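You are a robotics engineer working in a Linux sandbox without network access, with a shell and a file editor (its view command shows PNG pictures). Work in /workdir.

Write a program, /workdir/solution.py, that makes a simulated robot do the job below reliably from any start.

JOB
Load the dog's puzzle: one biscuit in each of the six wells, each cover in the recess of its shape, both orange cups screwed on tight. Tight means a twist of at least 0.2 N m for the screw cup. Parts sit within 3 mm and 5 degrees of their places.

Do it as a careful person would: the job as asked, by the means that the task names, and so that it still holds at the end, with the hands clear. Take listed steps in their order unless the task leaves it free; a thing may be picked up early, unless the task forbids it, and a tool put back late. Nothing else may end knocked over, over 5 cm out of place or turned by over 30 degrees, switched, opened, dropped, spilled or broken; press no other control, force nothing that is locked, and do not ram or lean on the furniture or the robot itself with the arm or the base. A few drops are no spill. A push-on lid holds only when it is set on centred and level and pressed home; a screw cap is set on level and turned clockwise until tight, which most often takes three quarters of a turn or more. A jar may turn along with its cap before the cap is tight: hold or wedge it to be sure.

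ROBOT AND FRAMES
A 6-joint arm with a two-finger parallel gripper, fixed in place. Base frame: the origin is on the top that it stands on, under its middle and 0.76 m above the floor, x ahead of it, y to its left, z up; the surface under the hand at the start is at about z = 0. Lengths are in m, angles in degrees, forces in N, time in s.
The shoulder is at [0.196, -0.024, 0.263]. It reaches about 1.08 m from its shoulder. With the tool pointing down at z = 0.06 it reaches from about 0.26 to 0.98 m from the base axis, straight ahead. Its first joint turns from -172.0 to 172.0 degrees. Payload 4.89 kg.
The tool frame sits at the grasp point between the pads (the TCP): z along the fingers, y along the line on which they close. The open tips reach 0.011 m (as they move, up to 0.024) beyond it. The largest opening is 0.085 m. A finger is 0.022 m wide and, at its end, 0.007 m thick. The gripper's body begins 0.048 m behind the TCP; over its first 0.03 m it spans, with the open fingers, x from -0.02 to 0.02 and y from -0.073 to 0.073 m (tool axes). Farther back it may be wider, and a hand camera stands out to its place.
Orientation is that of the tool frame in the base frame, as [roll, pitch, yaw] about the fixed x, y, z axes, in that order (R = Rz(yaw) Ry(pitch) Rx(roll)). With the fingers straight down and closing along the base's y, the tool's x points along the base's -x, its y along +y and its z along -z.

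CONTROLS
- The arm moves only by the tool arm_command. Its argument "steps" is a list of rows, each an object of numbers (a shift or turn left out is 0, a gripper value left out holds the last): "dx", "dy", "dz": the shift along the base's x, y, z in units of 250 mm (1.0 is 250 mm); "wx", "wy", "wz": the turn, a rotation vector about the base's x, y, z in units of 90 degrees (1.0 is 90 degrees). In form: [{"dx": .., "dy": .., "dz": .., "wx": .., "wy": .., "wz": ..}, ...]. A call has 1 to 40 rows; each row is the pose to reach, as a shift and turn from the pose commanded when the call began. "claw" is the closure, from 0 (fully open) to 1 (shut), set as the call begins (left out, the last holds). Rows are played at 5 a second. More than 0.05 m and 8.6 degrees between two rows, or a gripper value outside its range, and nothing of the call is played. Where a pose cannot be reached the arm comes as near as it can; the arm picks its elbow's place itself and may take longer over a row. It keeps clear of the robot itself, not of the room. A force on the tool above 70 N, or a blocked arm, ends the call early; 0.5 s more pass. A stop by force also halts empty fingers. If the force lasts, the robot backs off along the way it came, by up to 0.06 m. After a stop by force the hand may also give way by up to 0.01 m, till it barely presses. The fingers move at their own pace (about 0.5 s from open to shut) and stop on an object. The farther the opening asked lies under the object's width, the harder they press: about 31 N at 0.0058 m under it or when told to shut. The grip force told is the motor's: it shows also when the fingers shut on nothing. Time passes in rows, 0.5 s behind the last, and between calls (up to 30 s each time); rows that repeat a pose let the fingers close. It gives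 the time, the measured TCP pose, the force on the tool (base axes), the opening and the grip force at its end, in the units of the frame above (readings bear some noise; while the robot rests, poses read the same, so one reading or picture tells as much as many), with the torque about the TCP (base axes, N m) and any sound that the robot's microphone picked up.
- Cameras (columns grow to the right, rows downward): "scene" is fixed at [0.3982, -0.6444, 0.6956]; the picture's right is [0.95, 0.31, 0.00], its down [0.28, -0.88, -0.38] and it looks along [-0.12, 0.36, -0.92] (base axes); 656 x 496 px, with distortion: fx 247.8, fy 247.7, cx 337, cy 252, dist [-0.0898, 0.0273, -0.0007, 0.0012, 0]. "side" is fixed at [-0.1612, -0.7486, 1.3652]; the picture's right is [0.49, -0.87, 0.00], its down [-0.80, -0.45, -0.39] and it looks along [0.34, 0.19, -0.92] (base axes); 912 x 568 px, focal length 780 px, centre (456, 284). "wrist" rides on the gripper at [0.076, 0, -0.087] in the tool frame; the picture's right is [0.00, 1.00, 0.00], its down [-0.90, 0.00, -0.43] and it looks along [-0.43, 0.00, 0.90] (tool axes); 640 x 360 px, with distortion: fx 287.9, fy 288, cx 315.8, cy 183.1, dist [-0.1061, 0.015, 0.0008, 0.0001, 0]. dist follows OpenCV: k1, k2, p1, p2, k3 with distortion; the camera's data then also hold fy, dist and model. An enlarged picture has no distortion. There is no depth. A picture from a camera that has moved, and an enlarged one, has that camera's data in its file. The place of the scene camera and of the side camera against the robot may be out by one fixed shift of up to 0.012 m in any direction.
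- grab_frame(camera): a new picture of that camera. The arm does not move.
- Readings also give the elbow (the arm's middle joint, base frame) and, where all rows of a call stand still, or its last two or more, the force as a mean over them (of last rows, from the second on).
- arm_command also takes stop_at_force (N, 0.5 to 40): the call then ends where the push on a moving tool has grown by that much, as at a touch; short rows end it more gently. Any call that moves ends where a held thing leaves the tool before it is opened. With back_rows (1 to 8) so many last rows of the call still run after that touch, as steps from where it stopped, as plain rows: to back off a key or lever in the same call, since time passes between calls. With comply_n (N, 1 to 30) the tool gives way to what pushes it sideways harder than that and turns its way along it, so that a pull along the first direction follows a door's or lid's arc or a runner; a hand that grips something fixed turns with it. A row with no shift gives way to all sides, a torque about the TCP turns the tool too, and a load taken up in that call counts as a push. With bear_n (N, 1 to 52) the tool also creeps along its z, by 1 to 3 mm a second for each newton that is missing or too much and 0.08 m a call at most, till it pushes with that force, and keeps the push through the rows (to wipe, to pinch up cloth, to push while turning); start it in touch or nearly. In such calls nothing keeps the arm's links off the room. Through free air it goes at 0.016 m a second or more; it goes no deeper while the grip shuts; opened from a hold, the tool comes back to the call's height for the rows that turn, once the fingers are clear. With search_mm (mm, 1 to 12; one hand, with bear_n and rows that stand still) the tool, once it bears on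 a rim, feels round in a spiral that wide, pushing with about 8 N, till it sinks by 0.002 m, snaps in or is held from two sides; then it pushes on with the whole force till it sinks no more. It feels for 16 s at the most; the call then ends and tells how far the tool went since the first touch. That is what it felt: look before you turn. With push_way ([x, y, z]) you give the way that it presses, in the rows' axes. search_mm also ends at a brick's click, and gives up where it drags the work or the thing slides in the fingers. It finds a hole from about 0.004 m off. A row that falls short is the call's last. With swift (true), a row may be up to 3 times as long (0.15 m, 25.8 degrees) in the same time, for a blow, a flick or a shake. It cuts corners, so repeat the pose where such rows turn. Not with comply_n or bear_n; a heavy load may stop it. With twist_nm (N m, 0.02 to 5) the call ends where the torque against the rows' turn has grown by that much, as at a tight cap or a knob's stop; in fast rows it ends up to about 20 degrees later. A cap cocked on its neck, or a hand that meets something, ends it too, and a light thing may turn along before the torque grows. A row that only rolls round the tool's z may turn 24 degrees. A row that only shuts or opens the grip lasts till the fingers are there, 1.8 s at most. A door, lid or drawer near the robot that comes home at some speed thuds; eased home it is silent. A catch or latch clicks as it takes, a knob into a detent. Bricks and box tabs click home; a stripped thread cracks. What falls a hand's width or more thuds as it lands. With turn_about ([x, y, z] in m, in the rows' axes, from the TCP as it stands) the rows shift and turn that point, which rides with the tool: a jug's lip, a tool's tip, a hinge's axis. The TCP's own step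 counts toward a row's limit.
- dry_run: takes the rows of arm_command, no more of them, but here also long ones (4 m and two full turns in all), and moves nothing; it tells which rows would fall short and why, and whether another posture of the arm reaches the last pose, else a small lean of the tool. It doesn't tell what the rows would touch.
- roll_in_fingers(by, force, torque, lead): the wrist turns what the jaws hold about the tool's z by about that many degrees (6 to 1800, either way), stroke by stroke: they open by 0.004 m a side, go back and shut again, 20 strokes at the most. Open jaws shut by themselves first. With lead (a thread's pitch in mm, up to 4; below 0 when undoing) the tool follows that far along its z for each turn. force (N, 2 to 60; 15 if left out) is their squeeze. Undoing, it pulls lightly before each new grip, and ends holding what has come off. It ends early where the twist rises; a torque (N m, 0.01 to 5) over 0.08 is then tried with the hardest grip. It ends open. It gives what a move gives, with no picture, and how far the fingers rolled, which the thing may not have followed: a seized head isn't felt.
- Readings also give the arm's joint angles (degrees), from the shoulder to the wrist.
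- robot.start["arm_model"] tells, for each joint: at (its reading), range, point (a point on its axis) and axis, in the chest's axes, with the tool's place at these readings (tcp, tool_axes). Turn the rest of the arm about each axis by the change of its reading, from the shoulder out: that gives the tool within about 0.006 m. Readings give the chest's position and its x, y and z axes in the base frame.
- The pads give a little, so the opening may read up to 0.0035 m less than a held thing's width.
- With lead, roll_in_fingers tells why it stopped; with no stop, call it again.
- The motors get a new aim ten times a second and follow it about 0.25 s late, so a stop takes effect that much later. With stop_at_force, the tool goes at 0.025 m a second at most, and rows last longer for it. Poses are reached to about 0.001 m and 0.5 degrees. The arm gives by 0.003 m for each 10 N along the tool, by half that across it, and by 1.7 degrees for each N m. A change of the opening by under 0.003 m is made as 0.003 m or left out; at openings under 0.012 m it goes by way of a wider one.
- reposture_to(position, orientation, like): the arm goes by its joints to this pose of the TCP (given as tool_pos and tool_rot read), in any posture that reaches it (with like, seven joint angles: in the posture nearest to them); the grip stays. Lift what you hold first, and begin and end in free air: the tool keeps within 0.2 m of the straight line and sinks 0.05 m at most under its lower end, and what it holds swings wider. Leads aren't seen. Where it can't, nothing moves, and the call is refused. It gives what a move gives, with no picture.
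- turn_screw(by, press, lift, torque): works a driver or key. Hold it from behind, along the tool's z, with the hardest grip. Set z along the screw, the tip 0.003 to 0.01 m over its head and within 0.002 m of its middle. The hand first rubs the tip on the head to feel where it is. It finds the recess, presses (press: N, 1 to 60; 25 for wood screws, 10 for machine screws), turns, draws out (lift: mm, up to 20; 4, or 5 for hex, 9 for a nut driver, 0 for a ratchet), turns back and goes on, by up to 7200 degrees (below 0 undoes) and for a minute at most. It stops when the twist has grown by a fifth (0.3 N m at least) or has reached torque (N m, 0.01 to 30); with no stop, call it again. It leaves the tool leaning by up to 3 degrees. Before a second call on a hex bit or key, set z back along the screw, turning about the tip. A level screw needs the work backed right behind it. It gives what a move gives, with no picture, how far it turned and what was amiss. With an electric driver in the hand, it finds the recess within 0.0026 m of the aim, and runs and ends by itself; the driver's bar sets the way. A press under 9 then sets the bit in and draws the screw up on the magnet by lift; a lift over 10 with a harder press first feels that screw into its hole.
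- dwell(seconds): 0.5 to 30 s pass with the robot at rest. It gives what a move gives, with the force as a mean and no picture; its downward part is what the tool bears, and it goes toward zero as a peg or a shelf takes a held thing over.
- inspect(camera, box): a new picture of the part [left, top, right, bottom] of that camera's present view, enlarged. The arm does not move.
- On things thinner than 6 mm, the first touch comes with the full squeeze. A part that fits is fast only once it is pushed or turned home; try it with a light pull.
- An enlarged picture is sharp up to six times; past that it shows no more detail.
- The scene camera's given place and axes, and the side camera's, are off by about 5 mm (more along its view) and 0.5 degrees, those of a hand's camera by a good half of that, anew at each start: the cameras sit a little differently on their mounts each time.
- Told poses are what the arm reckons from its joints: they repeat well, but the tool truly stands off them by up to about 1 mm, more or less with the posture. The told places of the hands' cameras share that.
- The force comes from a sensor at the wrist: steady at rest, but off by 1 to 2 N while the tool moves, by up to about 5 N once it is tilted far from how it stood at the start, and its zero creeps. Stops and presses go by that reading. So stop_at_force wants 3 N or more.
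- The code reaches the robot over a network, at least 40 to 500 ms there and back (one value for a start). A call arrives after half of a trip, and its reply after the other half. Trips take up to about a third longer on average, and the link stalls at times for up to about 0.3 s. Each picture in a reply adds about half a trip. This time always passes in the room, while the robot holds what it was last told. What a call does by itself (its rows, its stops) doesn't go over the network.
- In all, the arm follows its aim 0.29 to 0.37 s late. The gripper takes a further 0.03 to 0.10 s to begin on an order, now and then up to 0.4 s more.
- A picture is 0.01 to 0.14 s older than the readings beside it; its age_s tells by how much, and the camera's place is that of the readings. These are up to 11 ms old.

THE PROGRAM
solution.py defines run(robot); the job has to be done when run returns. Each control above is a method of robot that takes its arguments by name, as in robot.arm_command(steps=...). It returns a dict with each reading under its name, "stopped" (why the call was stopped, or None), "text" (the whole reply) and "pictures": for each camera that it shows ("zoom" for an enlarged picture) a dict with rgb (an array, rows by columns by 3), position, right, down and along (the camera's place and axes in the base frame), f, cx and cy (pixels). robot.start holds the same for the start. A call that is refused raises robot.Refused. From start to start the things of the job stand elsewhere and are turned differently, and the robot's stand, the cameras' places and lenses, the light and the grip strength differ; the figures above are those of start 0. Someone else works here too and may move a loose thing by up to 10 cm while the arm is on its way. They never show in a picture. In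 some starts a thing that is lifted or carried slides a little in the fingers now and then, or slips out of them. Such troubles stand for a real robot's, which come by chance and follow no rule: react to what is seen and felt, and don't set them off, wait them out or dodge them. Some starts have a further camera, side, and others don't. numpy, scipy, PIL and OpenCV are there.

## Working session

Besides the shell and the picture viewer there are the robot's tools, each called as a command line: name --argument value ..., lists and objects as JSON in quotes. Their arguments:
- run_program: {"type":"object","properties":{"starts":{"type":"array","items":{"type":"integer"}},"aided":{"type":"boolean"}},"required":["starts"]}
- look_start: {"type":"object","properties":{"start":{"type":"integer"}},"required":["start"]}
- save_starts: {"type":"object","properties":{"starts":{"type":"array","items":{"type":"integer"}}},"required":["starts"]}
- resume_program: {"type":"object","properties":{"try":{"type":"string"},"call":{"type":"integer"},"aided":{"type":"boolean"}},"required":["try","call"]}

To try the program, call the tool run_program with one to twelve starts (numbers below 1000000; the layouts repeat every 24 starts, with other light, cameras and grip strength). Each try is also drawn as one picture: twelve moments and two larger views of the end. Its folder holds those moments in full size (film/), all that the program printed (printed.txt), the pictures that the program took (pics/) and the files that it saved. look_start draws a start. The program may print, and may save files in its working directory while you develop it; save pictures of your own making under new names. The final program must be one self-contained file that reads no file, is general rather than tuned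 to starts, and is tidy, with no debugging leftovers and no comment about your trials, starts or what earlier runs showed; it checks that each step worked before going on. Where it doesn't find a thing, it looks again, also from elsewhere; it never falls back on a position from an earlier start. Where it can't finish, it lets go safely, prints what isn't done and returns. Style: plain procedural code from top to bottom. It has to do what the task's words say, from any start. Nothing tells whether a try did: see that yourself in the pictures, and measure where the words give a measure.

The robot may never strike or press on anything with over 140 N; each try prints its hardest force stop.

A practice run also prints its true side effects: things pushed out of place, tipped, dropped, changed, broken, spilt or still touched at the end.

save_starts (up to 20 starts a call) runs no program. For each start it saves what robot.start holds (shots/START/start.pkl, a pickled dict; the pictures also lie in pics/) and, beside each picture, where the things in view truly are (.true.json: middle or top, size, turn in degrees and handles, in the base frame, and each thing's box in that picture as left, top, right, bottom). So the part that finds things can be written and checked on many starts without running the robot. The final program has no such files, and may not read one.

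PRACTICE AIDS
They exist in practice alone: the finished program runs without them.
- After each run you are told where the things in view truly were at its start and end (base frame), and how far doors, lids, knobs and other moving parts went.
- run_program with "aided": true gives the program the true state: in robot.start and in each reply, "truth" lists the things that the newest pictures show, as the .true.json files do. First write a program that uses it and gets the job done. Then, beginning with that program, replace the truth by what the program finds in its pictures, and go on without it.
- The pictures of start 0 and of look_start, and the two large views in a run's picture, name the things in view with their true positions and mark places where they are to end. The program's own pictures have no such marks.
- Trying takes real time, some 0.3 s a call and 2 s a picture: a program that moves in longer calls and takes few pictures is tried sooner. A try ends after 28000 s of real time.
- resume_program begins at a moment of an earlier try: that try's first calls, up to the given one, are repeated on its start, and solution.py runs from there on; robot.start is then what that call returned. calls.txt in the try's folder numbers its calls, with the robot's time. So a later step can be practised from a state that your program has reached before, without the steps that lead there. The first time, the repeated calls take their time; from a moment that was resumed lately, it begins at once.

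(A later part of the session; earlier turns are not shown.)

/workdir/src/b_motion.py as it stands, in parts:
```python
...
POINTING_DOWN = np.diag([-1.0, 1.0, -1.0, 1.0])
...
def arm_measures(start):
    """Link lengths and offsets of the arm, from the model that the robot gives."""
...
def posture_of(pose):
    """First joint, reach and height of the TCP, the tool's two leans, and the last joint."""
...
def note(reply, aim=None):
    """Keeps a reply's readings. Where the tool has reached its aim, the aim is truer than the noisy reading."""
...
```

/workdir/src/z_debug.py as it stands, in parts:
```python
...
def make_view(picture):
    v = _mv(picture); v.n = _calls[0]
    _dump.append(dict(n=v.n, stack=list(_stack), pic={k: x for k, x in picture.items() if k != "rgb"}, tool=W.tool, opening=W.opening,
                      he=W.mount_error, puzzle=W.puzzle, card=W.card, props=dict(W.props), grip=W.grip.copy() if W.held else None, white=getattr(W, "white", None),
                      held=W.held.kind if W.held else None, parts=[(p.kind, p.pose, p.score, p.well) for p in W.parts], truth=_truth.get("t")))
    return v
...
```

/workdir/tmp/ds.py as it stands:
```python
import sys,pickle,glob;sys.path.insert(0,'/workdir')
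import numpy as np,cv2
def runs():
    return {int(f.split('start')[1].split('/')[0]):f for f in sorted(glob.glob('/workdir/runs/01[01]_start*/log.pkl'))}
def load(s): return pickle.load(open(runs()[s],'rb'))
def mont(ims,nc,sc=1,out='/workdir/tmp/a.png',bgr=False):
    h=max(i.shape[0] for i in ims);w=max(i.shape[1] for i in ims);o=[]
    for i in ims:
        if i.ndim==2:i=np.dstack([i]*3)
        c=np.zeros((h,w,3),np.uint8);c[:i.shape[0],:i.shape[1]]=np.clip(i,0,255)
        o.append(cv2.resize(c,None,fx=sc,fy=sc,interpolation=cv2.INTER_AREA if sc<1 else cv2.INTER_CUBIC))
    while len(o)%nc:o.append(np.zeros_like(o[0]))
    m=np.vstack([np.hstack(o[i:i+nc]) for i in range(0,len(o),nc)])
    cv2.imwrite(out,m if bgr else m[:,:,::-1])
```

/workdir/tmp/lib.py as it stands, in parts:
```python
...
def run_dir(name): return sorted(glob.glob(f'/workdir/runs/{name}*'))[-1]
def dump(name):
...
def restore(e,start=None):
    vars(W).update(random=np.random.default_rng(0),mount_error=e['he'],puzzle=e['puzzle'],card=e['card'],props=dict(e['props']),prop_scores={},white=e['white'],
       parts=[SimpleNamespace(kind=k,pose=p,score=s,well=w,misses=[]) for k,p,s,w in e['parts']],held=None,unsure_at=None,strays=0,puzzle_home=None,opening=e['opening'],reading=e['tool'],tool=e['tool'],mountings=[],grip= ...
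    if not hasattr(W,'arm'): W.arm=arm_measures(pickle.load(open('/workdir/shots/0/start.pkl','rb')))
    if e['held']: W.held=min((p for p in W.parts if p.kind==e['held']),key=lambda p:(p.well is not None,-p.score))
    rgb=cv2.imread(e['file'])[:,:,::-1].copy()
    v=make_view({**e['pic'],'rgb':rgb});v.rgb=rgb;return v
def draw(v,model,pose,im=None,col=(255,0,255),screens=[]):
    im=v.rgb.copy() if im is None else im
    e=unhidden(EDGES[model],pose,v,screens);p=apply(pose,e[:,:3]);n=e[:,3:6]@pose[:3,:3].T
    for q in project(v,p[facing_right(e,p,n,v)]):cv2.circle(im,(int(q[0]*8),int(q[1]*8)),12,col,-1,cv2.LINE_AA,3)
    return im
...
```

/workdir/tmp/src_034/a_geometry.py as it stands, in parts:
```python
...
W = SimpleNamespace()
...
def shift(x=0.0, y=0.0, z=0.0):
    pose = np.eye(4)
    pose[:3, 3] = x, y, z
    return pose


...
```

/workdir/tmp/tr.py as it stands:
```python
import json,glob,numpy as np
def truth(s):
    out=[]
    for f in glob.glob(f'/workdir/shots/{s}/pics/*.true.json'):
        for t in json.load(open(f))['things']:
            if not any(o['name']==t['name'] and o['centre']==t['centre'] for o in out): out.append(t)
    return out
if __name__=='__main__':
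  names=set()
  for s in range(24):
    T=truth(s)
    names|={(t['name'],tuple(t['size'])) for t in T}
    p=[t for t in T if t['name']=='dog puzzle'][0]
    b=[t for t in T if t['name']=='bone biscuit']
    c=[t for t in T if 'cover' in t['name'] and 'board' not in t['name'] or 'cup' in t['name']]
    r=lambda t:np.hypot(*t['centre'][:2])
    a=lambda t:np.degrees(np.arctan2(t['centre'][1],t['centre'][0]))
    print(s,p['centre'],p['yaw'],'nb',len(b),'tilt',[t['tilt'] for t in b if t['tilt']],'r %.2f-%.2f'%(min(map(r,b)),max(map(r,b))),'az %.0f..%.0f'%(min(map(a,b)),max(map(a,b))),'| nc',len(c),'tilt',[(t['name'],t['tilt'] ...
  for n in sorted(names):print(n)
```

```bash
cd /workdir; cat src/f_grasp.py src/h_job.py
```

```text
# ---------------------------------------------------------------- taking a part

# For each way to hold a thing: its width, the opening to come down with, the height of the tips on it, and how far
# under its width the fingers are told to shut. A biscuit is held gently, but more firmly than just grazed.
Hold = namedtuple("Hold", "width opening height bite")
BY_ENDS, BY_CORNERS = Hold(0.0403, 0.053, 0.005, 0.0028), Hold(0.0416, 0.053, 0.005, 0.0028)
BY_WAIST, BY_KNOB = Hold(0.020, 0.032, 0.005, 0.0038), Hold(0.018, 0.036, 0.013, 0.006)
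BY_RIM, BY_NECK = Hold(2 * CUP_RADIUS, 0.076, 0.007, 0.006), Hold(2 * NECK_RADIUS, 0.07, PUZZLE_TOP + 0.0075, 0.006)
STAND_OFF = 0.04


def grasp_pose(pose, hold, yaw, lean, height):
    """The tool on a part: closing across `yaw`, leaning about the closing line, its lowest corner at this height."""
    dip = HALF_FINGER * np.sin(np.radians(lean))
    tips = pose @ turn(z=yaw) @ shift(-dip, 0, height + abs(dip)) @ turn(y=lean) @ POINTING_DOWN
    return tips @ shift(z=-tip_reach(hold.width))


def grasps_for(part):
    """Ways to take the part with a clear hand, as (hold, tool pose), the best first."""
    if part.kind == "biscuit":
        # The waist comes last: a finger can wedge between the lobes.
        ways = [(BY_CORNERS if skew else BY_ENDS, yaw + skew, lean, 0.4 * abs(lean) + 20 * bool(skew))
                for yaw, skew, lean in product((90, 270), (0, -11, 11, -22, 22), range(-80, 81, 8))]
        ways += [(BY_WAIST, yaw, lean, 45 + abs(lean)) for yaw in (0, 180) for lean in range(-48, 49, 8)]
    else:
        ways = [(BY_RIM if part.kind == "cup" else BY_KNOB, yaw, lean, 1.5 * abs(lean))
                for yaw in range(0, 360, 15) for lean in range(-42, 43, 6)]
    solids, choices = obstacles(part), []
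    for hold, yaw, lean, cost in ways:
        lowest = hold.height - (0.003 if part.kind == "biscuit" and abs(lean) > 10 else 0)
        opened, clear = hand_spheres(hold.opening), []
        for height in np.arange(lowest, hold.height + 0.0035, 0.0015):
            pose = grasp_pose(part.pose, hold, yaw, lean, height)
            if (clearance(pose, np.vstack([opened, hand_spheres(hold.width)]), solids) > 0.0005
                    and clearance(pose @ shift(z=-STAND_OFF), opened, solids) > 0.002):
                sides = clearance(shift(z=0.002) @ pose, hand_spheres(hold.opening + 0.005), solids)
                clear.append((4000 * (height - lowest) + 6000 * max(0.0, 0.003 - sides), pose))
                if sides > 0.003:
                    break
        if clear:
            cramped, pose = min(clear, key=lambda choice: choice[0])
            # A hand that leans is to have its camera on the upper side.
            cost += cramped + 0.3 * (180 - tilt_of(pose)) + 25 * max(0.0, -pose[2, 0]) + 0.04 * wrist_turn(pose)
            cost += sum(60 / (1 + (angle_between(pose, miss) / 15) ** 2) for miss in part.misses)
            choices.append((cost, hold, pose))
    return [choice[1:] for choice in sorted(choices, key=lambda choice: choice[0])]


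def approach(part):
    """Brings the open hand in front of the best grasp that the arm can reach; gives that grasp, or None."""
    refused = []
    for hold, pose in grasps_for(part):
        if len(refused) < 40 and all(angle_between(pose, other) > 10 for other in refused):
            if travel(pose @ shift(z=-STAND_OFF), hold.opening, then=[pose]):
                return hold, pose
            refused.append(pose)
    return None


def draw_back():
    follow(line(W.tool, W.tool @ shift(z=-STAND_OFF), 0.015))


def ways_into_the_open(part):
    """Shifts that would slide a part to where it can be taken, first those after which the hand need lean least."""
    solids, rim = obstacles(), apply(part.pose, EDGES[part.kind][:, :3] * [1, 1, 0] + [0, 0, 0.003])
    least, ways = min(0.003, min(gap_to(solid, rim).min() for solid in solids) - 0.001), []
    for length, direction in product((0.03, 0.06), circle(1.0, 10)[0]):
        way = shift(*length * direction)
        passed = np.vstack([apply(step, rim) for step in line(np.eye(4), way, 0.01)])
        if all(gap_to(solid, passed).min() > least for solid in solids):
            grasps = grasps_for(SimpleNamespace(kind=part.kind, pose=way @ part.pose, misses=[]))
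            ways += [(300 * length - tilt_of(pose) + 30 * (hold is BY_WAIST), way) for hold, pose in grasps[:1]]
    return [way for _, way in sorted(ways, key=lambda choice: choice[0])]


def drag_clear(part):
    """Draws a part out of an awkward place under a light touch of the shut fingers."""
    forget(part)
    solids, shut, hover = obstacles(), hand_spheres(0.0), shift(z=0.008)
    top = shift(*apply(part.pose, [0, 0, KNOB_TOP if part.kind in COVERS else TOPS[part.kind]]))
    for way, lean, yaw in product(ways_into_the_open(part), (10, 25, 40, 52, 62), range(0, 360, 20)):
        pose = top @ turn(z=yaw) @ turn(y=lean) @ shift(-HALF_FINGER, 0, tip_reach(0.0)) @ POINTING_DOWN
        if (min(clearance(step, shut, solids) for step in (pose, hover @ pose, way @ pose)) > 0.001
                and travel(hover @ pose @ shift(z=-STAND_OFF), 0.0, then=[pose, way @ pose])):
            if not feel_to(hover @ pose) and feel_to(shift(z=-0.004) @ pose, 3.0):
                pressed = shift(z=-0.0008) @ W.tool
                follow(line(pressed, way @ pressed, 0.003), stop_at_force=10)
                part.pose = way @ part.pose
            rise(0.008)
            draw_back()
            break
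    part.misses = []
    W.parts.append(part)


def close_look(part):
    return snap_close(apply(part.pose, [0, 0, 0.01]), 0.036 if part.kind == "biscuit" else 0.05)


def locate(kind, suits):
    """Finds a loose part of this kind and leaves the hand camera close over it; gives it and the view."""
    places, doubtful = [(place, span) for span in (0.36, 0.25) for place in lookouts()], []
    while True:
        parts = [part for part in loose(kind) if sum(distance(part.pose, pose) < 0.02 for pose in doubtful) < 2]
        if W.unsure_at is not None:
            place, W.unsure_at = W.unsure_at, None
            survey(place, 0.28)
        elif parts and len(doubtful) < 20:
            expected = next(filter(suits, parts), parts[0])
            doubtful.append(expected.pose)
            if survey(expected.pose[:3, 3], 0.2):
                part = next((part for part in loose(kind) if distance(part.pose, expected.pose) < 0.03), expected)
                forget(part)
                view = close_look(part)
                if measure_part(part, [view]):
                    W.parts.append(part)
                    return part, view
        elif places:
            survey(*places.pop(0))
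        else:
            raise Missing(f"no loose {kind} was found")


def squeeze(hold):
    """Shuts the fingers on something of about the hold's width or a little less; tells whether they hold it."""
    for narrower in 0.8 * hold.bite * np.arange(4):
        set_opening(hold.width - hold.bite - narrower)
        if W.reply["grasp_force"] > 1500 * hold.bite:
            return -0.009 < W.opening - hold.width < 0.0035
        # The gripper makes no small changes, so the next try begins from a wider opening.
        set_opening(W.opening + 0.004)
    return False


def take(kind, suits=None):
    """Takes a loose part of this kind, if it can one that suits, and lifts it."""
    part, view = locate(kind, suits)
    views, place = [view], part.pose[:3, 3]
    if tilt_of(part.pose) > 1 and look_at(place, 0.2, 0.7 * unit(place * [1, 1, 0]) - [0, 0, 1]):
        views.append(close_look(part))
        measure_part(part, views)
    if len(part.misses) > 2 or not approach(part):
        drag_clear(part)
        raise Failed(f"the {kind} could not be taken where it lay")
    if not measure_part(part, views + [close_look(part)]):
        raise Failed(f"the {kind} is no longer where it was")
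    grasp = approach(part)
    if grasp is None:
        part.misses.append(W.tool)
        raise Failed(f"there is no clear way to take the {kind}")
    hold, pose = grasp
    part.misses.append(pose)
    touched = feel_to(pose)
    if distance(W.tool, pose) > 0.003:
        draw_back()
        raise Failed(f"the fingers met something beside the {kind}")
    if touched:
        rise(0.001)
    if not squeeze(hold):
        set_opening(hold.opening)
        draw_back()
        raise Failed(f"the fingers missed the {kind}")
    W.held, W.hold, W.grip = part, hold, inverse(W.tool) @ part.pose
    lifted = shift(z=0.012) @ W.tool
    follow([lifted] + line(lifted, shift(z=0.005) @ pose @ shift(z=-STAND_OFF), 0.015))


def check_grip():
    """Measures how the part sits in the fingers, where it may have sunk, shifted, turned or rocked."""
    kind = W.held.kind
    view = snap_close(apply(W.tool @ W.grip, [0, 0, 0.01]), 0.03 if kind == "biscuit" else 0.04)
    view.camera, view.hand = inverse(W.tool) @ view.camera, hand_solids(W.opening)
    sinks = np.array([[0, 0, depth / 1000, 0, 0, np.radians(yaw)]
                      for depth, yaw in product(range(-4, 12), range(-15, 16, 3))])
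    sunk, _ = search(kind, [view], nudged(W.grip, sinks), 0.0012, 0.0004, SINKING)
    shifted = pose_grid(W.grip, 0.004, 0.001, (-3, 0, 3))
    fits = [refine(kind, [view], W.grip, 0.0015)]
    for starts, free, spread, doubt in (([sunk], FLAT, 0.0004, 0.02), (shifted, FLAT, 0.0008, 0.06),
                                        ([W.grip], ROCKING, 0.003, 0.06), ([W.grip], SLIDING, 0.002, 0.12),
                                        ([sunk], SLIDING, 0.004, 0.12)):
        slid, _ = search(kind, [view], np.array(starts), spread, 0.0004, free)
        slid, share = refine(kind, [view], slid, 0.001, free)
        fits.append((slid, share - doubt))
    grip, share = max(fits, key=lambda fit: fit[1])
    if share > 0.35:
        W.grip = grip


def release():
    """Lets go of the held part where it is and draws the hand back."""
    W.held.pose, W.held = W.tool @ W.grip, None
    set_opening(W.hold.opening)
    draw_back()


def tidy_hand():
    """Puts what the hand holds back where it lay, or else down where it is, and draws the hand up."""
    if W.held is not None:
        travel(shift(z=0.025) @ W.held.pose @ inverse(W.grip))
        feel_to(shift(z=-0.003 - (W.tool @ W.grip)[2, 3]) @ W.tool, 4.0)
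        release()
    elif W.reply["grasp_force"] > 3:
        set_opening(W.opening + 0.015)
    if W.tool[2, 3] < 0.09:
        rise(0.09 - W.tool[2, 3])


def reach_over(place, opening, closing=np.zeros(3)):
    """Brings the upright hand over a place; gives the pose that has its tips there.

    With `closing`, the fingers are to close along that direction.
    """
    tips = [place @ turn(z=yaw) @ POINTING_DOWN for yaw in range(0, 360, 15)]
    for pose in sorted(tips, key=lambda pose: wrist_turn(pose) - 1000 * abs(pose[:3, 1] @ closing)):
        pose = pose @ shift(z=-tip_reach(opening))
        if travel(shift(z=CARRY_HEIGHT + 0.006 - place[2, 3]) @ pose, opening, then=[pose]):
            return pose
    raise Failed("there is no clear way for the hand")


def touch(place, stroke=None):
    """Feels down to a place with the shut fingers; gives how far over it they met something, or else 0.

    With `stroke`, what they met is drawn along that far under their light touch.
    """
    pose = reach_over(place, 0.0)
    met = feel_to(pose, 3.0)
    height = W.tool[2, 3] - pose[2, 3] if met else 0.0
    if met and stroke is not None:
        follow(line(W.tool, shift(*stroke) @ W.tool, 0.001), bear_n=3)
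    rise(0.04)
    return height


# ---------------------------------------------------------------- loading the puzzle

TIGHT_TWIST = 0.32


def line_up(goals_now):
    """Carries the held part over its place and measures both again till they agree.

    goals_now gives the tool poses that would put the part in its place; the chosen one is returned.
    """
    def over(goal):
        return shift(z=CARRY_HEIGHT + 0.001 - (goal @ W.grip)[2, 3]) @ goal

    def awkwardness(goal):
        return 180 - tilt_of(goal) + 2 * tilt_of(goal @ W.grip) + 0.1 * wrist_turn(goal)

    just_found = False
    for _ in range(5):
        spheres, solids = hand_spheres(W.hold.opening), obstacles()
        for goal in sorted(goals_now(), key=awkwardness):
            if clearance(shift(z=0.008) @ goal, spheres, solids) > 0 and travel(over(goal), then=[goal]):
                break
        else:
            W.unsure_at = W.puzzle[:3, 3]
            raise Failed(f"there is no clear way to bring the {W.held.kind} to its place")
        check_grip()
        if not check_puzzle() and not just_found:
            find_puzzle_again()
            just_found = True
            continue
        for better in goals_now():
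            if distance(better, goal) < 0.006 and angle_between(better, goal) < 5:
                follow(line(W.tool, shift(z=0.014) @ better, 0.008, 2.0))
                return better
    raise Failed(f"the {W.held.kind} could not be lined up with its place")


def lower_into(goals_now, slack):
    """Lowers the held part till it is within `slack` of the depth of its place, feeling for the hole if need be."""
    for _ in range(4):
        goal = line_up(goals_now)
        feel_to(goal, 4.0)
        if W.tool[2, 3] - goal[2, 3] > slack:
            note(W.robot.arm_command(steps=[{}] * 3, bear_n=8, search_mm=4, push_way=[0, 0, -1]))
        if W.tool[2, 3] - goal[2, 3] < slack:
            return
        rise(0.02)
    raise Failed(f"the {W.held.kind} would not go into its place")


def top_over(well, height):
    """Touches what sits on a well; gives how far its top is over this height."""
    return touch(well_pose(well, height - 0.006)) - 0.006


def biscuit_in(well, faintest):
    """Looks straight into a well; gives the biscuit that shows in it, or None.

    The floor of an empty well shows only soft shadows. A biscuit has small dark dots or, if it lies upside down,
    at least an outline sharper than `faintest`.
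    """
    look_into(well)
    floor = well_pose(well, WELL_FLOOR)
    view = snap_close(floor[:3, 3], 0.034)
    x, y = np.meshgrid(*[np.linspace(-0.02, 0.02, 161)] * 2)
    grey = sample(view.image, project(view, apply(floor, np.dstack([x, y, np.full_like(x, BISCUIT_TOP)])))).mean(axis=2)
    dots = cv2.GaussianBlur(grey, (0, 0), 4) - cv2.GaussianBlur(grey, (0, 0), 2)
    edges = abs(cv2.GaussianBlur(grey, (0, 0), 3) - cv2.GaussianBlur(grey, (0, 0), 1.5))
    if dots[np.hypot(x, y) < 0.013].max() < 0.088 and np.percentile(edges[np.hypot(x, y) < 0.0175], 95) < faintest:
        return None
    pose, _ = search("sunk biscuit", [view], pose_grid(floor, 0.004, 0.001, range(0, 180, 4)), 0.0012, 0.0005)
    share = refine("sunk biscuit", [view], pose, 0.001)[1]
    return SimpleNamespace(kind="biscuit", pose=pose, score=share, well=well, misses=[])


def sweep_rim(well):
    """Sweeps the shut fingers inward just over a well's rim, from all round, to push in what is caught on it."""
    rim = well_pose(well, (NECK_TOP if well in NECKS else PUZZLE_TOP) + 0.002)
    for angle in W.random.uniform(0, 60) + np.arange(0, 360, 60):
        way = turn(z=angle)[:3, 0]
        pose = reach_over(shift(*0.042 * way) @ rim, 0.0, way)
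        if not feel_to(pose, 3.0):
            feel_to(shift(*-0.036 * way) @ pose, 3.0)
        rise(0.04)


def holds_biscuit(well, faintest):
    """Tells whether a biscuit is in a well. One that is caught on the rim or lies aside is brought to the middle."""
    for tries_left in reversed(range(6)):
        biscuit = biscuit_in(well, faintest)
        if biscuit is None:
            return False
        middle = well_pose(well, WELL_FLOOR + BISCUIT_TOP - 0.003)
        # Where the picture does not plainly show a biscuit lying flat, the fingers feel how high it stands.
        height = 0.003 if biscuit.score > 0.72 else touch(middle)
        if not height:
            return False
        aside = (biscuit.pose - middle)[:2, 3]
        if tries_left and height > 0.006:
            sweep_rim(well)
        elif tries_left and np.linalg.norm(aside) > 0.0023:
            touch(shift(*aside / 2) @ middle, -aside)
        else:
            break
    for part in loose("biscuit"):
        if np.linalg.norm((part.pose - middle)[:2, 3]) < 0.03:
            forget(part)
    W.parts.append(biscuit)
    return True


def part_in(well, kind):
    return next((part for part in W.parts if part.kind == kind and part.well == well), None)


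def load_biscuit(well):
    def goals_now():
        """The biscuit over the middle of the well, and the finger tips just over what they are too wide for."""
        rim = NECK_TOP if well in NECKS else LEDGE if W.hold is BY_WAIST else PUZZLE_TOP
        middle, tip = apply(W.grip, [0, 0, BISCUIT_TOP / 2]), tip_reach(W.opening)
        goals = []
        for yaw, lean in product(range(0, 360, 30), range(-64, 65, 8)):
            pose = turn(z=yaw) @ turn(y=lean) @ POINTING_DOWN @ shift(*-middle)
            lowest = apply(pose, [[x, 0, tip] for x in (-HALF_FINGER, HALF_FINGER)])[:, 2].min()
            goals.append(well_pose(well, rim + 0.001 - lowest) @ pose)
        return [goal for goal in goals if tilt_of(goal @ W.grip) < 36]

    def suits(part):
        """Let go by its waist, a biscuit may roll onto its edge in a neck; such a one waits for a shallow well."""
        return well not in NECKS or not part.misses and any(hold is not BY_WAIST for hold, _ in grasps_for(part)[:1])

    if W.strays and holds_biscuit(well, 0.024):
        return
    take("biscuit", suits)
    lower_into(goals_now, 0.0025)
    let_fall()
    set_opening(W.hold.opening)
    draw_back()
    if not holds_biscuit(well, 0.013):
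        raise Failed("the biscuit does not lie in its well")
    W.unsure_at, W.strays = None, W.strays - 1


def fit_cover(kind):
    def goals_now():
        sides = COVERS[kind][0] or 12
        return [well_pose(kind, LEDGE - 0.002) @ turn(z=360 * side / sides) @ inverse(W.grip) for side in range(sides)]

    take(kind)
    cover = W.held
    lower_into(goals_now, 0.005)
    release()
    if not -0.003 < top_over(kind, LEDGE + KNOB_TOP) < 0.0022:
        raise Failed("the cover does not sit down in its recess")
    cover.well = kind


def twist_tight():
    """Turns the cup in small steps, bearing on it to hold the puzzle, till the wrist reads a tight twist."""
    twist = 0.0
    set_opening(0.0)
    if abs(W.opening - BY_RIM.width) < 0.004:
        note(W.robot.arm_command(steps=[{}] * 3, bear_n=10))
        slack = W.reply["moment"][2]
        for _ in range(16):
            note(W.robot.arm_command(steps=[{"wz": -3 / 90}] * 3, bear_n=10))
            twist = W.reply["moment"][2] - slack
            if twist > TIGHT_TWIST or W.reply["stopped"]:
                break
    set_opening(BY_RIM.opening)
    draw_back()
    return twist > TIGHT_TWIST


def roll_cup(neck, cup, degrees):
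    """Rolls the cup on its neck till the twist rises or, turned the other way, till it comes off."""
    if feel_to(reach_over(well_pose(neck, cup.pose[2, 3] - W.puzzle[2, 3] + BY_RIM.height + 0.002), BY_RIM.opening)):
        draw_back()
        raise Failed("the fingers met something beside the cup")
    limit = {"torque": 0.14} if degrees > 0 else {}
    note(W.robot.roll_in_fingers(by=degrees, force=25, lead=CUP_PITCH_MM * int(np.sign(degrees)), **limit))


def screw_cup(neck):
    def goals_now():
        return [well_pose(neck, NECK_TOP - 0.008) @ turn(z=yaw) @ inverse(W.grip) for yaw in range(0, 360, 30)]

    cup = part_in(neck, "cup")
    if cup is None:
        take("cup")
        cup = W.held
        lower_into(goals_now, 0.005)
        cup.well = neck
        release()
    else:
        look_into(neck)
    roll_cup(neck, cup, 720)
    cup.pose = well_pose(neck, CUP_HOME)
    tight = twist_tight()
    check_puzzle()
    top = top_over(neck, CUP_HOME + CUP_TOP)
    if tight and abs(top) < 0.0018:
        return
    cup.pose = well_pose(neck, CUP_HOME + top)
    if tight or top > 0.0065:
        roll_cup(neck, cup, -720)
        set_opening(BY_RIM.opening)
    if tight or not -0.004 < top < 0.0065:
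        cup.well = None
    raise Failed("the cup is not screwed down tight")


def screw_last_cup(neck):
    """The puzzle is slid by this neck, so it goes back to its own place before the neck is capped."""
    put_puzzle_back()
    screw_cup(neck)


def attempt(step, well, tries=7):
    """Does one step of the job, beginning it anew after a mishap; tells whether it worked."""
    for _ in range(tries):
        try:
            tidy_hand()
            bring_in_reach(well)
            step(well)
            return True
        except (Failed, W.robot.Refused) as trouble:
            print(f"At the {well} well: {trouble}.")
            if isinstance(trouble, Missing):
                break
    return False


def load_puzzle(undone):
    """Does the steps in the order that the card gives, striking each from `undone` once it is checked."""
    find_scene()
    make_room()
    calibrate_camera()
    for place in lookouts()[:2]:
        survey(place, 0.36, props=True)
    # The wells farthest from the biscuits come first, so that no biscuit is carried over a full well.
    source = np.median([part.pose[:3, 3] for part in loose("biscuit")[:6]] or [W.arm.axis], axis=0)
    wells = sorted(WELLS, key=lambda well: -np.linalg.norm(well_pose(well, 0)[:3, 3] - source))
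    for well in wells + wells:
        if ("biscuit", well) in undone and attempt(load_biscuit, well):
            undone.remove(("biscuit", well))
    for well in COVERS:
        if ("biscuit", well) not in undone and attempt(fit_cover, well):
            undone.remove(("cover", well))
    inner, outer = sorted(NECKS, key=lambda neck: range_of(neck, W.puzzle))
    for well, step in ((inner, screw_cup), (outer, screw_last_cup)):
        if ("biscuit", well) not in undone and attempt(step, well):
            undone.remove(("cup", well))


def run(robot):
    vars(W).update(robot=robot, arm=arm_measures(robot.start), random=np.random.default_rng(0), mountings=[],
                   mount_error=np.eye(4), puzzle=None, puzzle_home=None, card=None, card_home=None, props={},
                   prop_scores={}, parts=[], held=None, unsure_at=None, strays=0)
    note(robot.start)
    W.lens = make_view(robot.start["pictures"]["wrist"])
    undone = [(thing, well) for well in WELLS for thing in ("biscuit", "cup" if well in NECKS else "cover")]
    for step in (lambda: load_puzzle(undone), tidy_hand, put_card_back, lambda: rise(0.06)):
        try:
            step()
        except (Failed, robot.Refused) as trouble:
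            print(f"Stopped: {trouble}.")
    for thing, well in undone:
        print(f"Not done: the {thing} of the {well} well.")
    if not undone:
        print("The puzzle is loaded.")
```

```bash
cd /workdir; cat tmp/lib.py tmp/q10.py tmp/ed.py; ls runs | tail -60
```

```text
import sys,glob,types,pickle,json,os,time
from ds import *
src=''.join(open(f).read() for f in sorted(glob.glob('/workdir/src/[a-y]_*.py')))
exec(compile(src,'sol','exec'),globals())
np.set_printoptions(precision=2,suppress=True,linewidth=200)
def run_dir(name): return sorted(glob.glob(f'/workdir/runs/{name}*'))[-1]
def dump(name):
    d=run_dir(name); D=pickle.load(open(d+'/dump.pkl','rb'))
    P=[f for f in sorted(glob.glob(d+'/pics/*.png'),key=lambda f:int(os.path.basename(f).split('_')[0])) if 'wrist' in f or 'zoom' in f]
    js=[json.load(open(f[:-4]+'.json')) for f in P]
    k=0
    for e in D:
        for j in range(k,len(P)):
            c=js[j]; c=c.get('camera',c) if isinstance(c.get('camera'),dict) else c
            if np.allclose(c['position'],e['pic']['position'],atol=2e-4) and abs(c['f']-e['pic']['f'])<1: e['file']=P[j];k=j+1;break
    return D
def restore(e,start=None):
    vars(W).update(random=np.random.default_rng(0),mount_error=e['he'],puzzle=e['puzzle'],card=e['card'],props=dict(e['props']),prop_scores={},white=e['white'],
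       parts=[SimpleNamespace(kind=k,pose=p,score=s,well=w,misses=[]) for k,p,s,w in e['parts']],held=None,unsure_at=None,strays=0,puzzle_home=None,opening=e['opening'],reading=e['tool'],tool=e['tool'],mountings=[],grip=e['grip'])
    if not hasattr(W,'arm'): W.arm=arm_measures(pickle.load(open('/workdir/shots/0/start.pkl','rb')))
    if e['held']: W.held=min((p for p in W.parts if p.kind==e['held']),key=lambda p:(p.well is not None,-p.score))
    rgb=cv2.imread(e['file'])[:,:,::-1].copy()
    v=make_view({**e['pic'],'rgb':rgb});v.rgb=rgb;return v
def draw(v,model,pose,im=None,col=(255,0,255),screens=[]):
    im=v.rgb.copy() if im is None else im
    e=unhidden(EDGES[model],pose,v,screens);p=apply(pose,e[:,:3]);n=e[:,3:6]@pose[:3,:3].T
    for q in project(v,p[facing_right(e,p,n,v)]):cv2.circle(im,(int(q[0]*8),int(q[1]*8)),12,col,-1,cv2.LINE_AA,3)
    return im
def yaw_of(p):return np.degrees(np.arctan2(p[1,0],p[0,0]))
def wrap(a,p=360):return (a+p/2)%p-p/2
def fp(x): return f"<{x[0,3]*1e3:.1f} {x[1,3]*1e3:.1f} {x[2,3]*1e3:.1f} y{yaw_of(x):.1f} t{min(tilt_of(x),180-tilt_of(x)):.1f}>"
from lib import *
import re
from tr import truth
def card_truth(L):
    st=[t for f in glob.glob(f'/workdir/shots/{L}/pics/*.true.json') for t in (lambda j: j if isinstance(j,list) else j.get('things',j))(json.load(open(f))) if t['name']=='leaflet']
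    return st[0] if st else None
CT={}
for d in sorted(glob.glob('/workdir/runs/01[89]*')+glob.glob('/workdir/runs/02[059]*')+glob.glob('/workdir/runs/03[46]*')):
    D=pickle.load(open(d+'/dump.pkl','rb')); L=int(d.split('start')[1])%24
    t=next((t for e in D for t in e['truth'] or [] if t['name']=='leaflet'),None)
    if t is not None and L not in CT: CT[L]=shift(*t['centre'][:2])@turn(z=t['yaw'])@shift(0,-CARD_FOOT/2)
pickle.dump(CT,open('ct.pkl','wb'))
rows=[]
for d in sorted(glob.glob('/workdir/runs/01[89]*')+glob.glob('/workdir/runs/02[059]*')+glob.glob('/workdir/runs/03[46]*')):
    D=pickle.load(open(d+'/dump.pkl','rb')); L=int(d.split('start')[1])%24
    n=sum('find_scene' in e['stack'] for e in D)//4
    c=next((e['card'] for e in D[1:] if 'find_scene' not in e['stack']),None)
    sc=re.findall(r'search card.*,([\d.]+)\)',''.join(open(d+'/log.txt').readlines()[:32]))[:n]
    if c is None: err='none'
    else:
        r=inverse(CT[L])@c; err=f'{r[0,3]*1e3:.0f} {r[1,3]*1e3:.0f} {yaw_of(r):.1f}'
    rows.append((L,os.path.basename(d),n,err,sc))
for r in sorted(rows): print(*r)
def sub(f,a,b):
    f='/workdir/src/'+[x for x in __import__('os').listdir('/workdir/src') if x.startswith(f+'_')][0]
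    s=open(f).read(); assert s.count(a)==1,(f,s.count(a),a); open(f,'w').write(s.replace(a,b))
def subfn(f,name,new):
    import re
    f='/workdir/src/'+[x for x in __import__('os').listdir('/workdir/src') if x.startswith(f+'_')][0]
    s=open(f).read(); i=s.index(f'def {name}('); m=re.search(r'\n\n\n(?=\S)|\n*\Z',s[i:]); 
    open(f,'w').write(s[:i]+new.strip('\n')+s[i+m.start():] if new else s[:i]+s[i+m.end():])
026_start128
026_start151
027_start113
028_start48
028_start49
029_start154
029_start155
029_start156
029_start157
029_start158
029_start159
029_start160
029_start161
029_start162
029_start163
029_start164
029_start165
030_start48
030_start49
030_start53
030_start54
030_start59
030_start65
031_start48
031_start49
031_start53
031_start54
031_start59
031_start65
032_start48
032_start49
032_start53
032_start54
033_start48
033_start49
033_start53
033_start54
034_start166
034_start167
034_start168
034_start169
034_start170
034_start171
034_start172
034_start173
034_start174
034_start175
034_start176
034_start177
035_start53
035_start95
036_start170
036_start171
036_start173
036_start178
036_start188
036_start189
036_start191
036_start192
036_start196
```

```bash
cd /workdir/tmp; python q10.py
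```

```text
0 018_start96 1 -26 -3 -0.4 ['0.3248']
0 020_start120 3 -1 -1 -0.0 ['0.2699', '0.2595', '0.3509']
0 034_start168 1 -4 1 -0.0 ['0.4484']
0 036_start192 1 -1 -0 -0.2 ['0.3869']
1 018_start97 1 -4 -3 -0.4 ['0.452']
1 020_start121 1 -4 -3 -0.5 ['0.4765']
1 034_start169 2 0 -1 -0.3 ['0.2379', '0.4238']
2 020_start122 2 -18 96 33.8 ['0.09535', '0.2563']
2 025_start146 1 1 -2 0.3 ['0.5696']
2 034_start170 1 5 -0 0.1 ['0.4759']
2 036_start170 1 5 -0 0.1 ['0.4759']
3 020_start123 1 1 -2 0.0 ['0.4346']
3 025_start147 1 2 -3 -0.0 ['0.3962']
3 034_start171 1 -3 -2 -0.7 ['0.3816']
3 036_start171 1 -4 -2 -0.6 ['0.3793']
4 020_start124 1 3 2 0.9 ['0.3998']
4 025_start148 1 6 6 0.6 ['0.2948']
4 034_start172 1 3 2 0.4 ['0.4115']
4 036_start196 1 3 4 0.4 ['0.4092']
5 020_start125 1 -0 -1 -0.2 ['0.4125']
5 025_start149 5 -22 101 34.1 ['0.1699', '0.4402', '0.2938', '0.2727', '0.2517']
5 034_start173 5 -23 101 34.0 ['0.2576', '0.45', '0.3973', '0.2254', '0.261']
5 036_start173 5 none ['0.2588', '0.1542', '0.3937', '0.2292', '0.2063']
6 018_start102 1 -1 4 0.1 ['0.4021']
6 020_start126 1 2 -2 0.6 ['0.5196']
6 025_start150 2 -143 -3 0.5 ['0.3075', '0.2884']
6 034_start174 1 -4 3 0.2 ['0.2984']
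7 018_start103 1 -1 -1 -0.2 ['0.4538']
7 019_start127 1 1 5 -0.5 ['0.2898']
7 025_start151 1 3 3 -0.1 ['0.5258']
7 034_start175 1 -1 -0 -0.1 ['0.4738']
8 018_start104 1 2 4 -0.6 ['0.3218']
8 019_start128 1 -0 -0 -0.3 ['0.39']
8 034_start176 1 0 -3 -0.2 ['0.4332']
9 018_start105 3 -1 -0 0.4 ['0.3893', '0.389', '0.3963']
9 025_start153 1 1 0 0.6 ['0.3964']
9 034_start177 1 -1 3 0.0 ['0.4334']
10 029_start154 1 0 -0 0.4 ['0.4094']
10 036_start178 1 2 4 -0.7 ['0.2684']
11 018_start107 1 2 -1 0.5 ['0.3661']
11 019_start131 1 -6 -1 0.7 ['0.5275']
11 029_start155 1 -1 -4 -0.0 ['0.3809']
12 019_start108 1 -0 -1 0.7 ['0.4145']
12 029_start156 1 -1 -2 0.5 ['0.3967']
13 029_start157 1 -1 2 -0.3 ['0.3849']
14 029_start158 1 4 3 -0.2 ['0.3891']
15 019_start111 1 1 -2 0.0 ['0.3539']
15 029_start159 1 -2 2 0.1 ['0.4176']
16 029_start160 1 0 1 0.1 ['0.3058']
17 019_start113 2 -20 98 34.7 ['0.1155', '0.2558']
17 029_start161 1 1 -0 0.4 ['0.4432']
18 029_start162 2 -4 -5 0.1 ['0.4464', '0.3821']
19 019_start115 1 3 -3 0.2 ['0.5178']
19 020_start139 1 4 1 -0.2 ['0.4878']
19 029_start163 1 2 -2 0.2 ['0.4282']
20 019_start116 2 -2 -2 0.3 ['0.3955', '0.3878']
20 029_start164 1 1 -2 0.4 ['0.4172']
20 036_start188 1 -0 -1 0.2 ['0.4409']
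21 019_start117 1 1 -2 -0.2 ['0.4757']
21 029_start165 1 -3 1 -1.0 ['0.3188']
21 036_start189 1 1 4 -0.8 ['0.4712']
22 019_start118 2 -1 -4 0.0 ['0.3699', '0.3579']
22 034_start166 2 -6 -4 0.4 ['0.4275', '0.4085']
23 018_start119 1 5 3 0.3 ['0.332']
23 034_start167 1 2 4 0.3 ['0.4241']
23 036_start191 1 1 0 0.4 ['0.4271']
```

```bash
cd /workdir/tmp; cat > q11.py <<'E'
from lib import *
import sys
name=sys.argv[1]
D=[e for e in dump(name) if 'find_scene' in e['stack']]
CT=pickle.load(open('ct.pkl','rb')); L=int(run_dir(name).split('start')[1])%24
ims=[]
for e in D[:int(sys.argv[2]) if len(sys.argv)>2 else 8]:
    v=restore(e); ims.append(draw(v,'card',CT[L]))
    print(posture_of(e['tool']))
mont(ims,2,1.0)
E
python q11.py 036_start173 8
```

```text
[-111.21    0.7     0.4    -0.19    0.06 -134.88]
[-111.22    0.7     0.4    -0.03    0.2   -45.3 ]
[-111.14    0.7     0.4    -0.03    0.     45.05]
[-111.2     0.7     0.4     0.1     0.06  135.08]
[-97.29   0.65   0.4   -0.17   0.22 134.86]
[-97.23   0.65   0.4   -0.19   0.14  44.95]
[-97.22   0.65   0.4   -0.12   0.12 -44.96]
[ -97.29    0.65    0.4    -0.08    0.2  -134.94]
```

View /workdir/tmp/a.png

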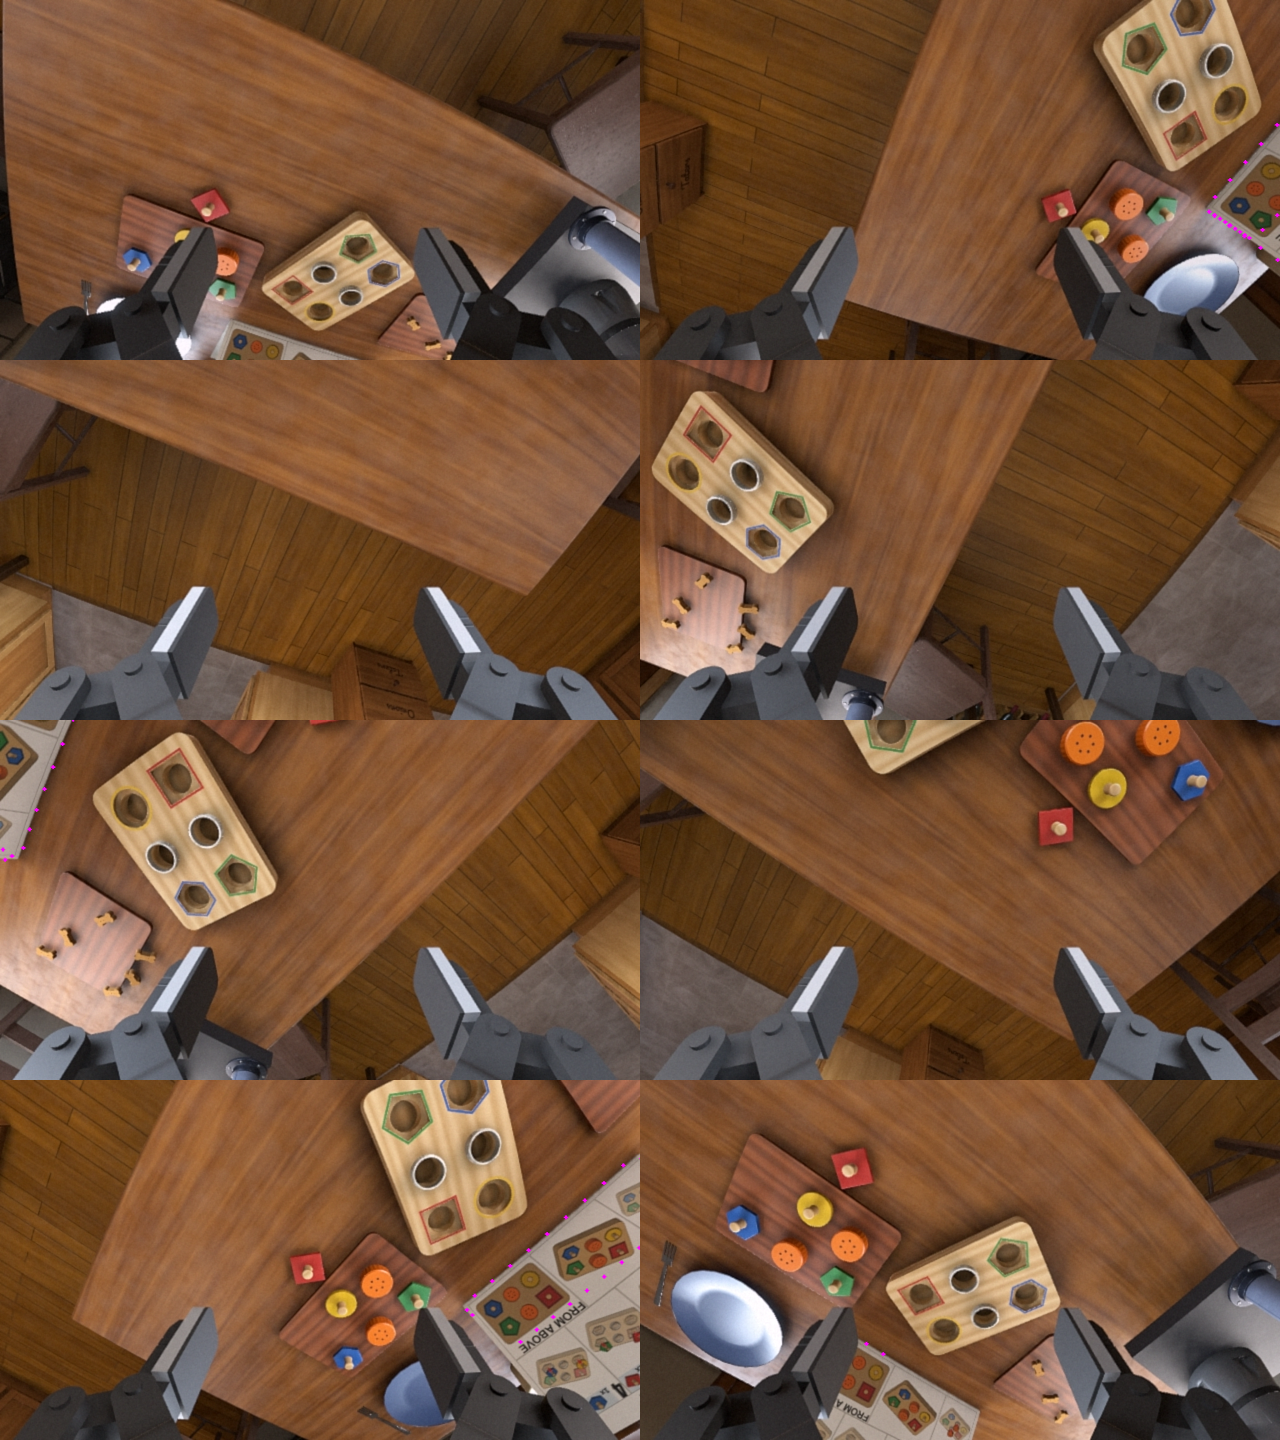

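```bash
cd /workdir/tmp; cat > q12.py <<'E'
from lib import *
CT=pickle.load(open('ct.pkl','rb'))
ims=[]
for L in range(24):
    s=pickle.load(open(f'/workdir/shots/{L}/start.pkl','rb'))
    W.arm=arm_measures(s); W.held=None; W.mountings=[]; W.mount_error=np.eye(4); note(s)
    p=s['pictures']['scene']
    v=make_view(p); v.rgb=np.array(p['rgb']); v.hand=[]
    im=draw(v,'card',CT[L]); im=cv2.resize(im,(400,300),interpolation=cv2.INTER_AREA)
    cv2.putText(im,str(L),(5,20),0,0.7,(255,255,255),2)
    ims.append(im)
    note(s)
    print(L,list(s['pictures']),posture_of(W.tool)[:3], 'card mid', posture_of(CT[L]@shift(0,.08)@POINTING_DOWN)[:2])
mont(ims,4,1.0)
E
python q12.py
```

```text
0 ['scene', 'wrist', 'side'] [-100.17    0.6     0.28] card mid [-53.56   0.69]
1 ['scene', 'wrist', 'side'] [-101.99    0.45    0.26] card mid [-33.05   0.43]
2 ['scene', 'wrist', 'side'] [-56.8    0.51   0.25] card mid [-51.71   0.84]
3 ['scene', 'wrist', 'side'] [-22.97   0.46   0.35] card mid [16.03  0.57]
4 ['scene', 'wrist', 'side'] [-27.98   0.41   0.31] card mid [-22.88   0.38]
5 ['scene', 'wrist', 'side'] [-29.47   0.51   0.28] card mid [-52.18   0.71]
6 ['scene', 'wrist', 'side'] [-14.55   0.43   0.31] card mid [20.81  0.4 ]
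7 ['scene', 'wrist', 'side'] [-4.    0.49  0.34] card mid [-40.72   0.39]
8 ['scene', 'wrist', 'side'] [-3.68  0.52  0.26] card mid [-36.97   0.37]
9 ['scene', 'wrist', 'side'] [-23.66   0.56   0.28] card mid [-37.94   0.41]
10 ['scene', 'wrist', 'side'] [-5.02  0.55  0.35] card mid [-32.7    0.33]
11 ['scene', 'wrist', 'side'] [14.43  0.38  0.33] card mid [28.58  0.45]
12 ['scene', 'wrist', 'side'] [-8.94  0.52  0.29] card mid [-35.58   0.35]
13 ['scene', 'wrist', 'side'] [-58.59   0.58   0.3 ] card mid [-41.57   0.34]
14 ['scene', 'wrist', 'side'] [-31.23   0.46   0.33] card mid [-28.66   0.33]
15 ['scene', 'wrist', 'side'] [10.73  0.37  0.36] card mid [19.63  0.43]
16 ['scene', 'wrist', 'side'] [-57.28   0.55   0.33] card mid [-24.96   0.39]
17 ['scene', 'wrist', 'side'] [7.54 0.35 0.31] card mid [-3.66  0.68]
18 ['scene', 'wrist', 'side'] [-32.61   0.35   0.31] card mid [21.18  0.46]
19 ['scene', 'wrist', 'side'] [33.43  0.64  0.35] card mid [16.08  0.29]
20 ['scene', 'wrist', 'side'] [-100.39    0.54    0.31] card mid [-28.61   0.45]
21 ['scene', 'wrist', 'side'] [-2.72  0.55  0.35] card mid [-29.8    0.33]
22 ['scene', 'wrist', 'side'] [-14.79   0.48   0.27] card mid [21.18  0.46]
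23 ['scene', 'wrist', 'side'] [-64.02   0.5    0.35] card mid [-34.29   0.38]
```

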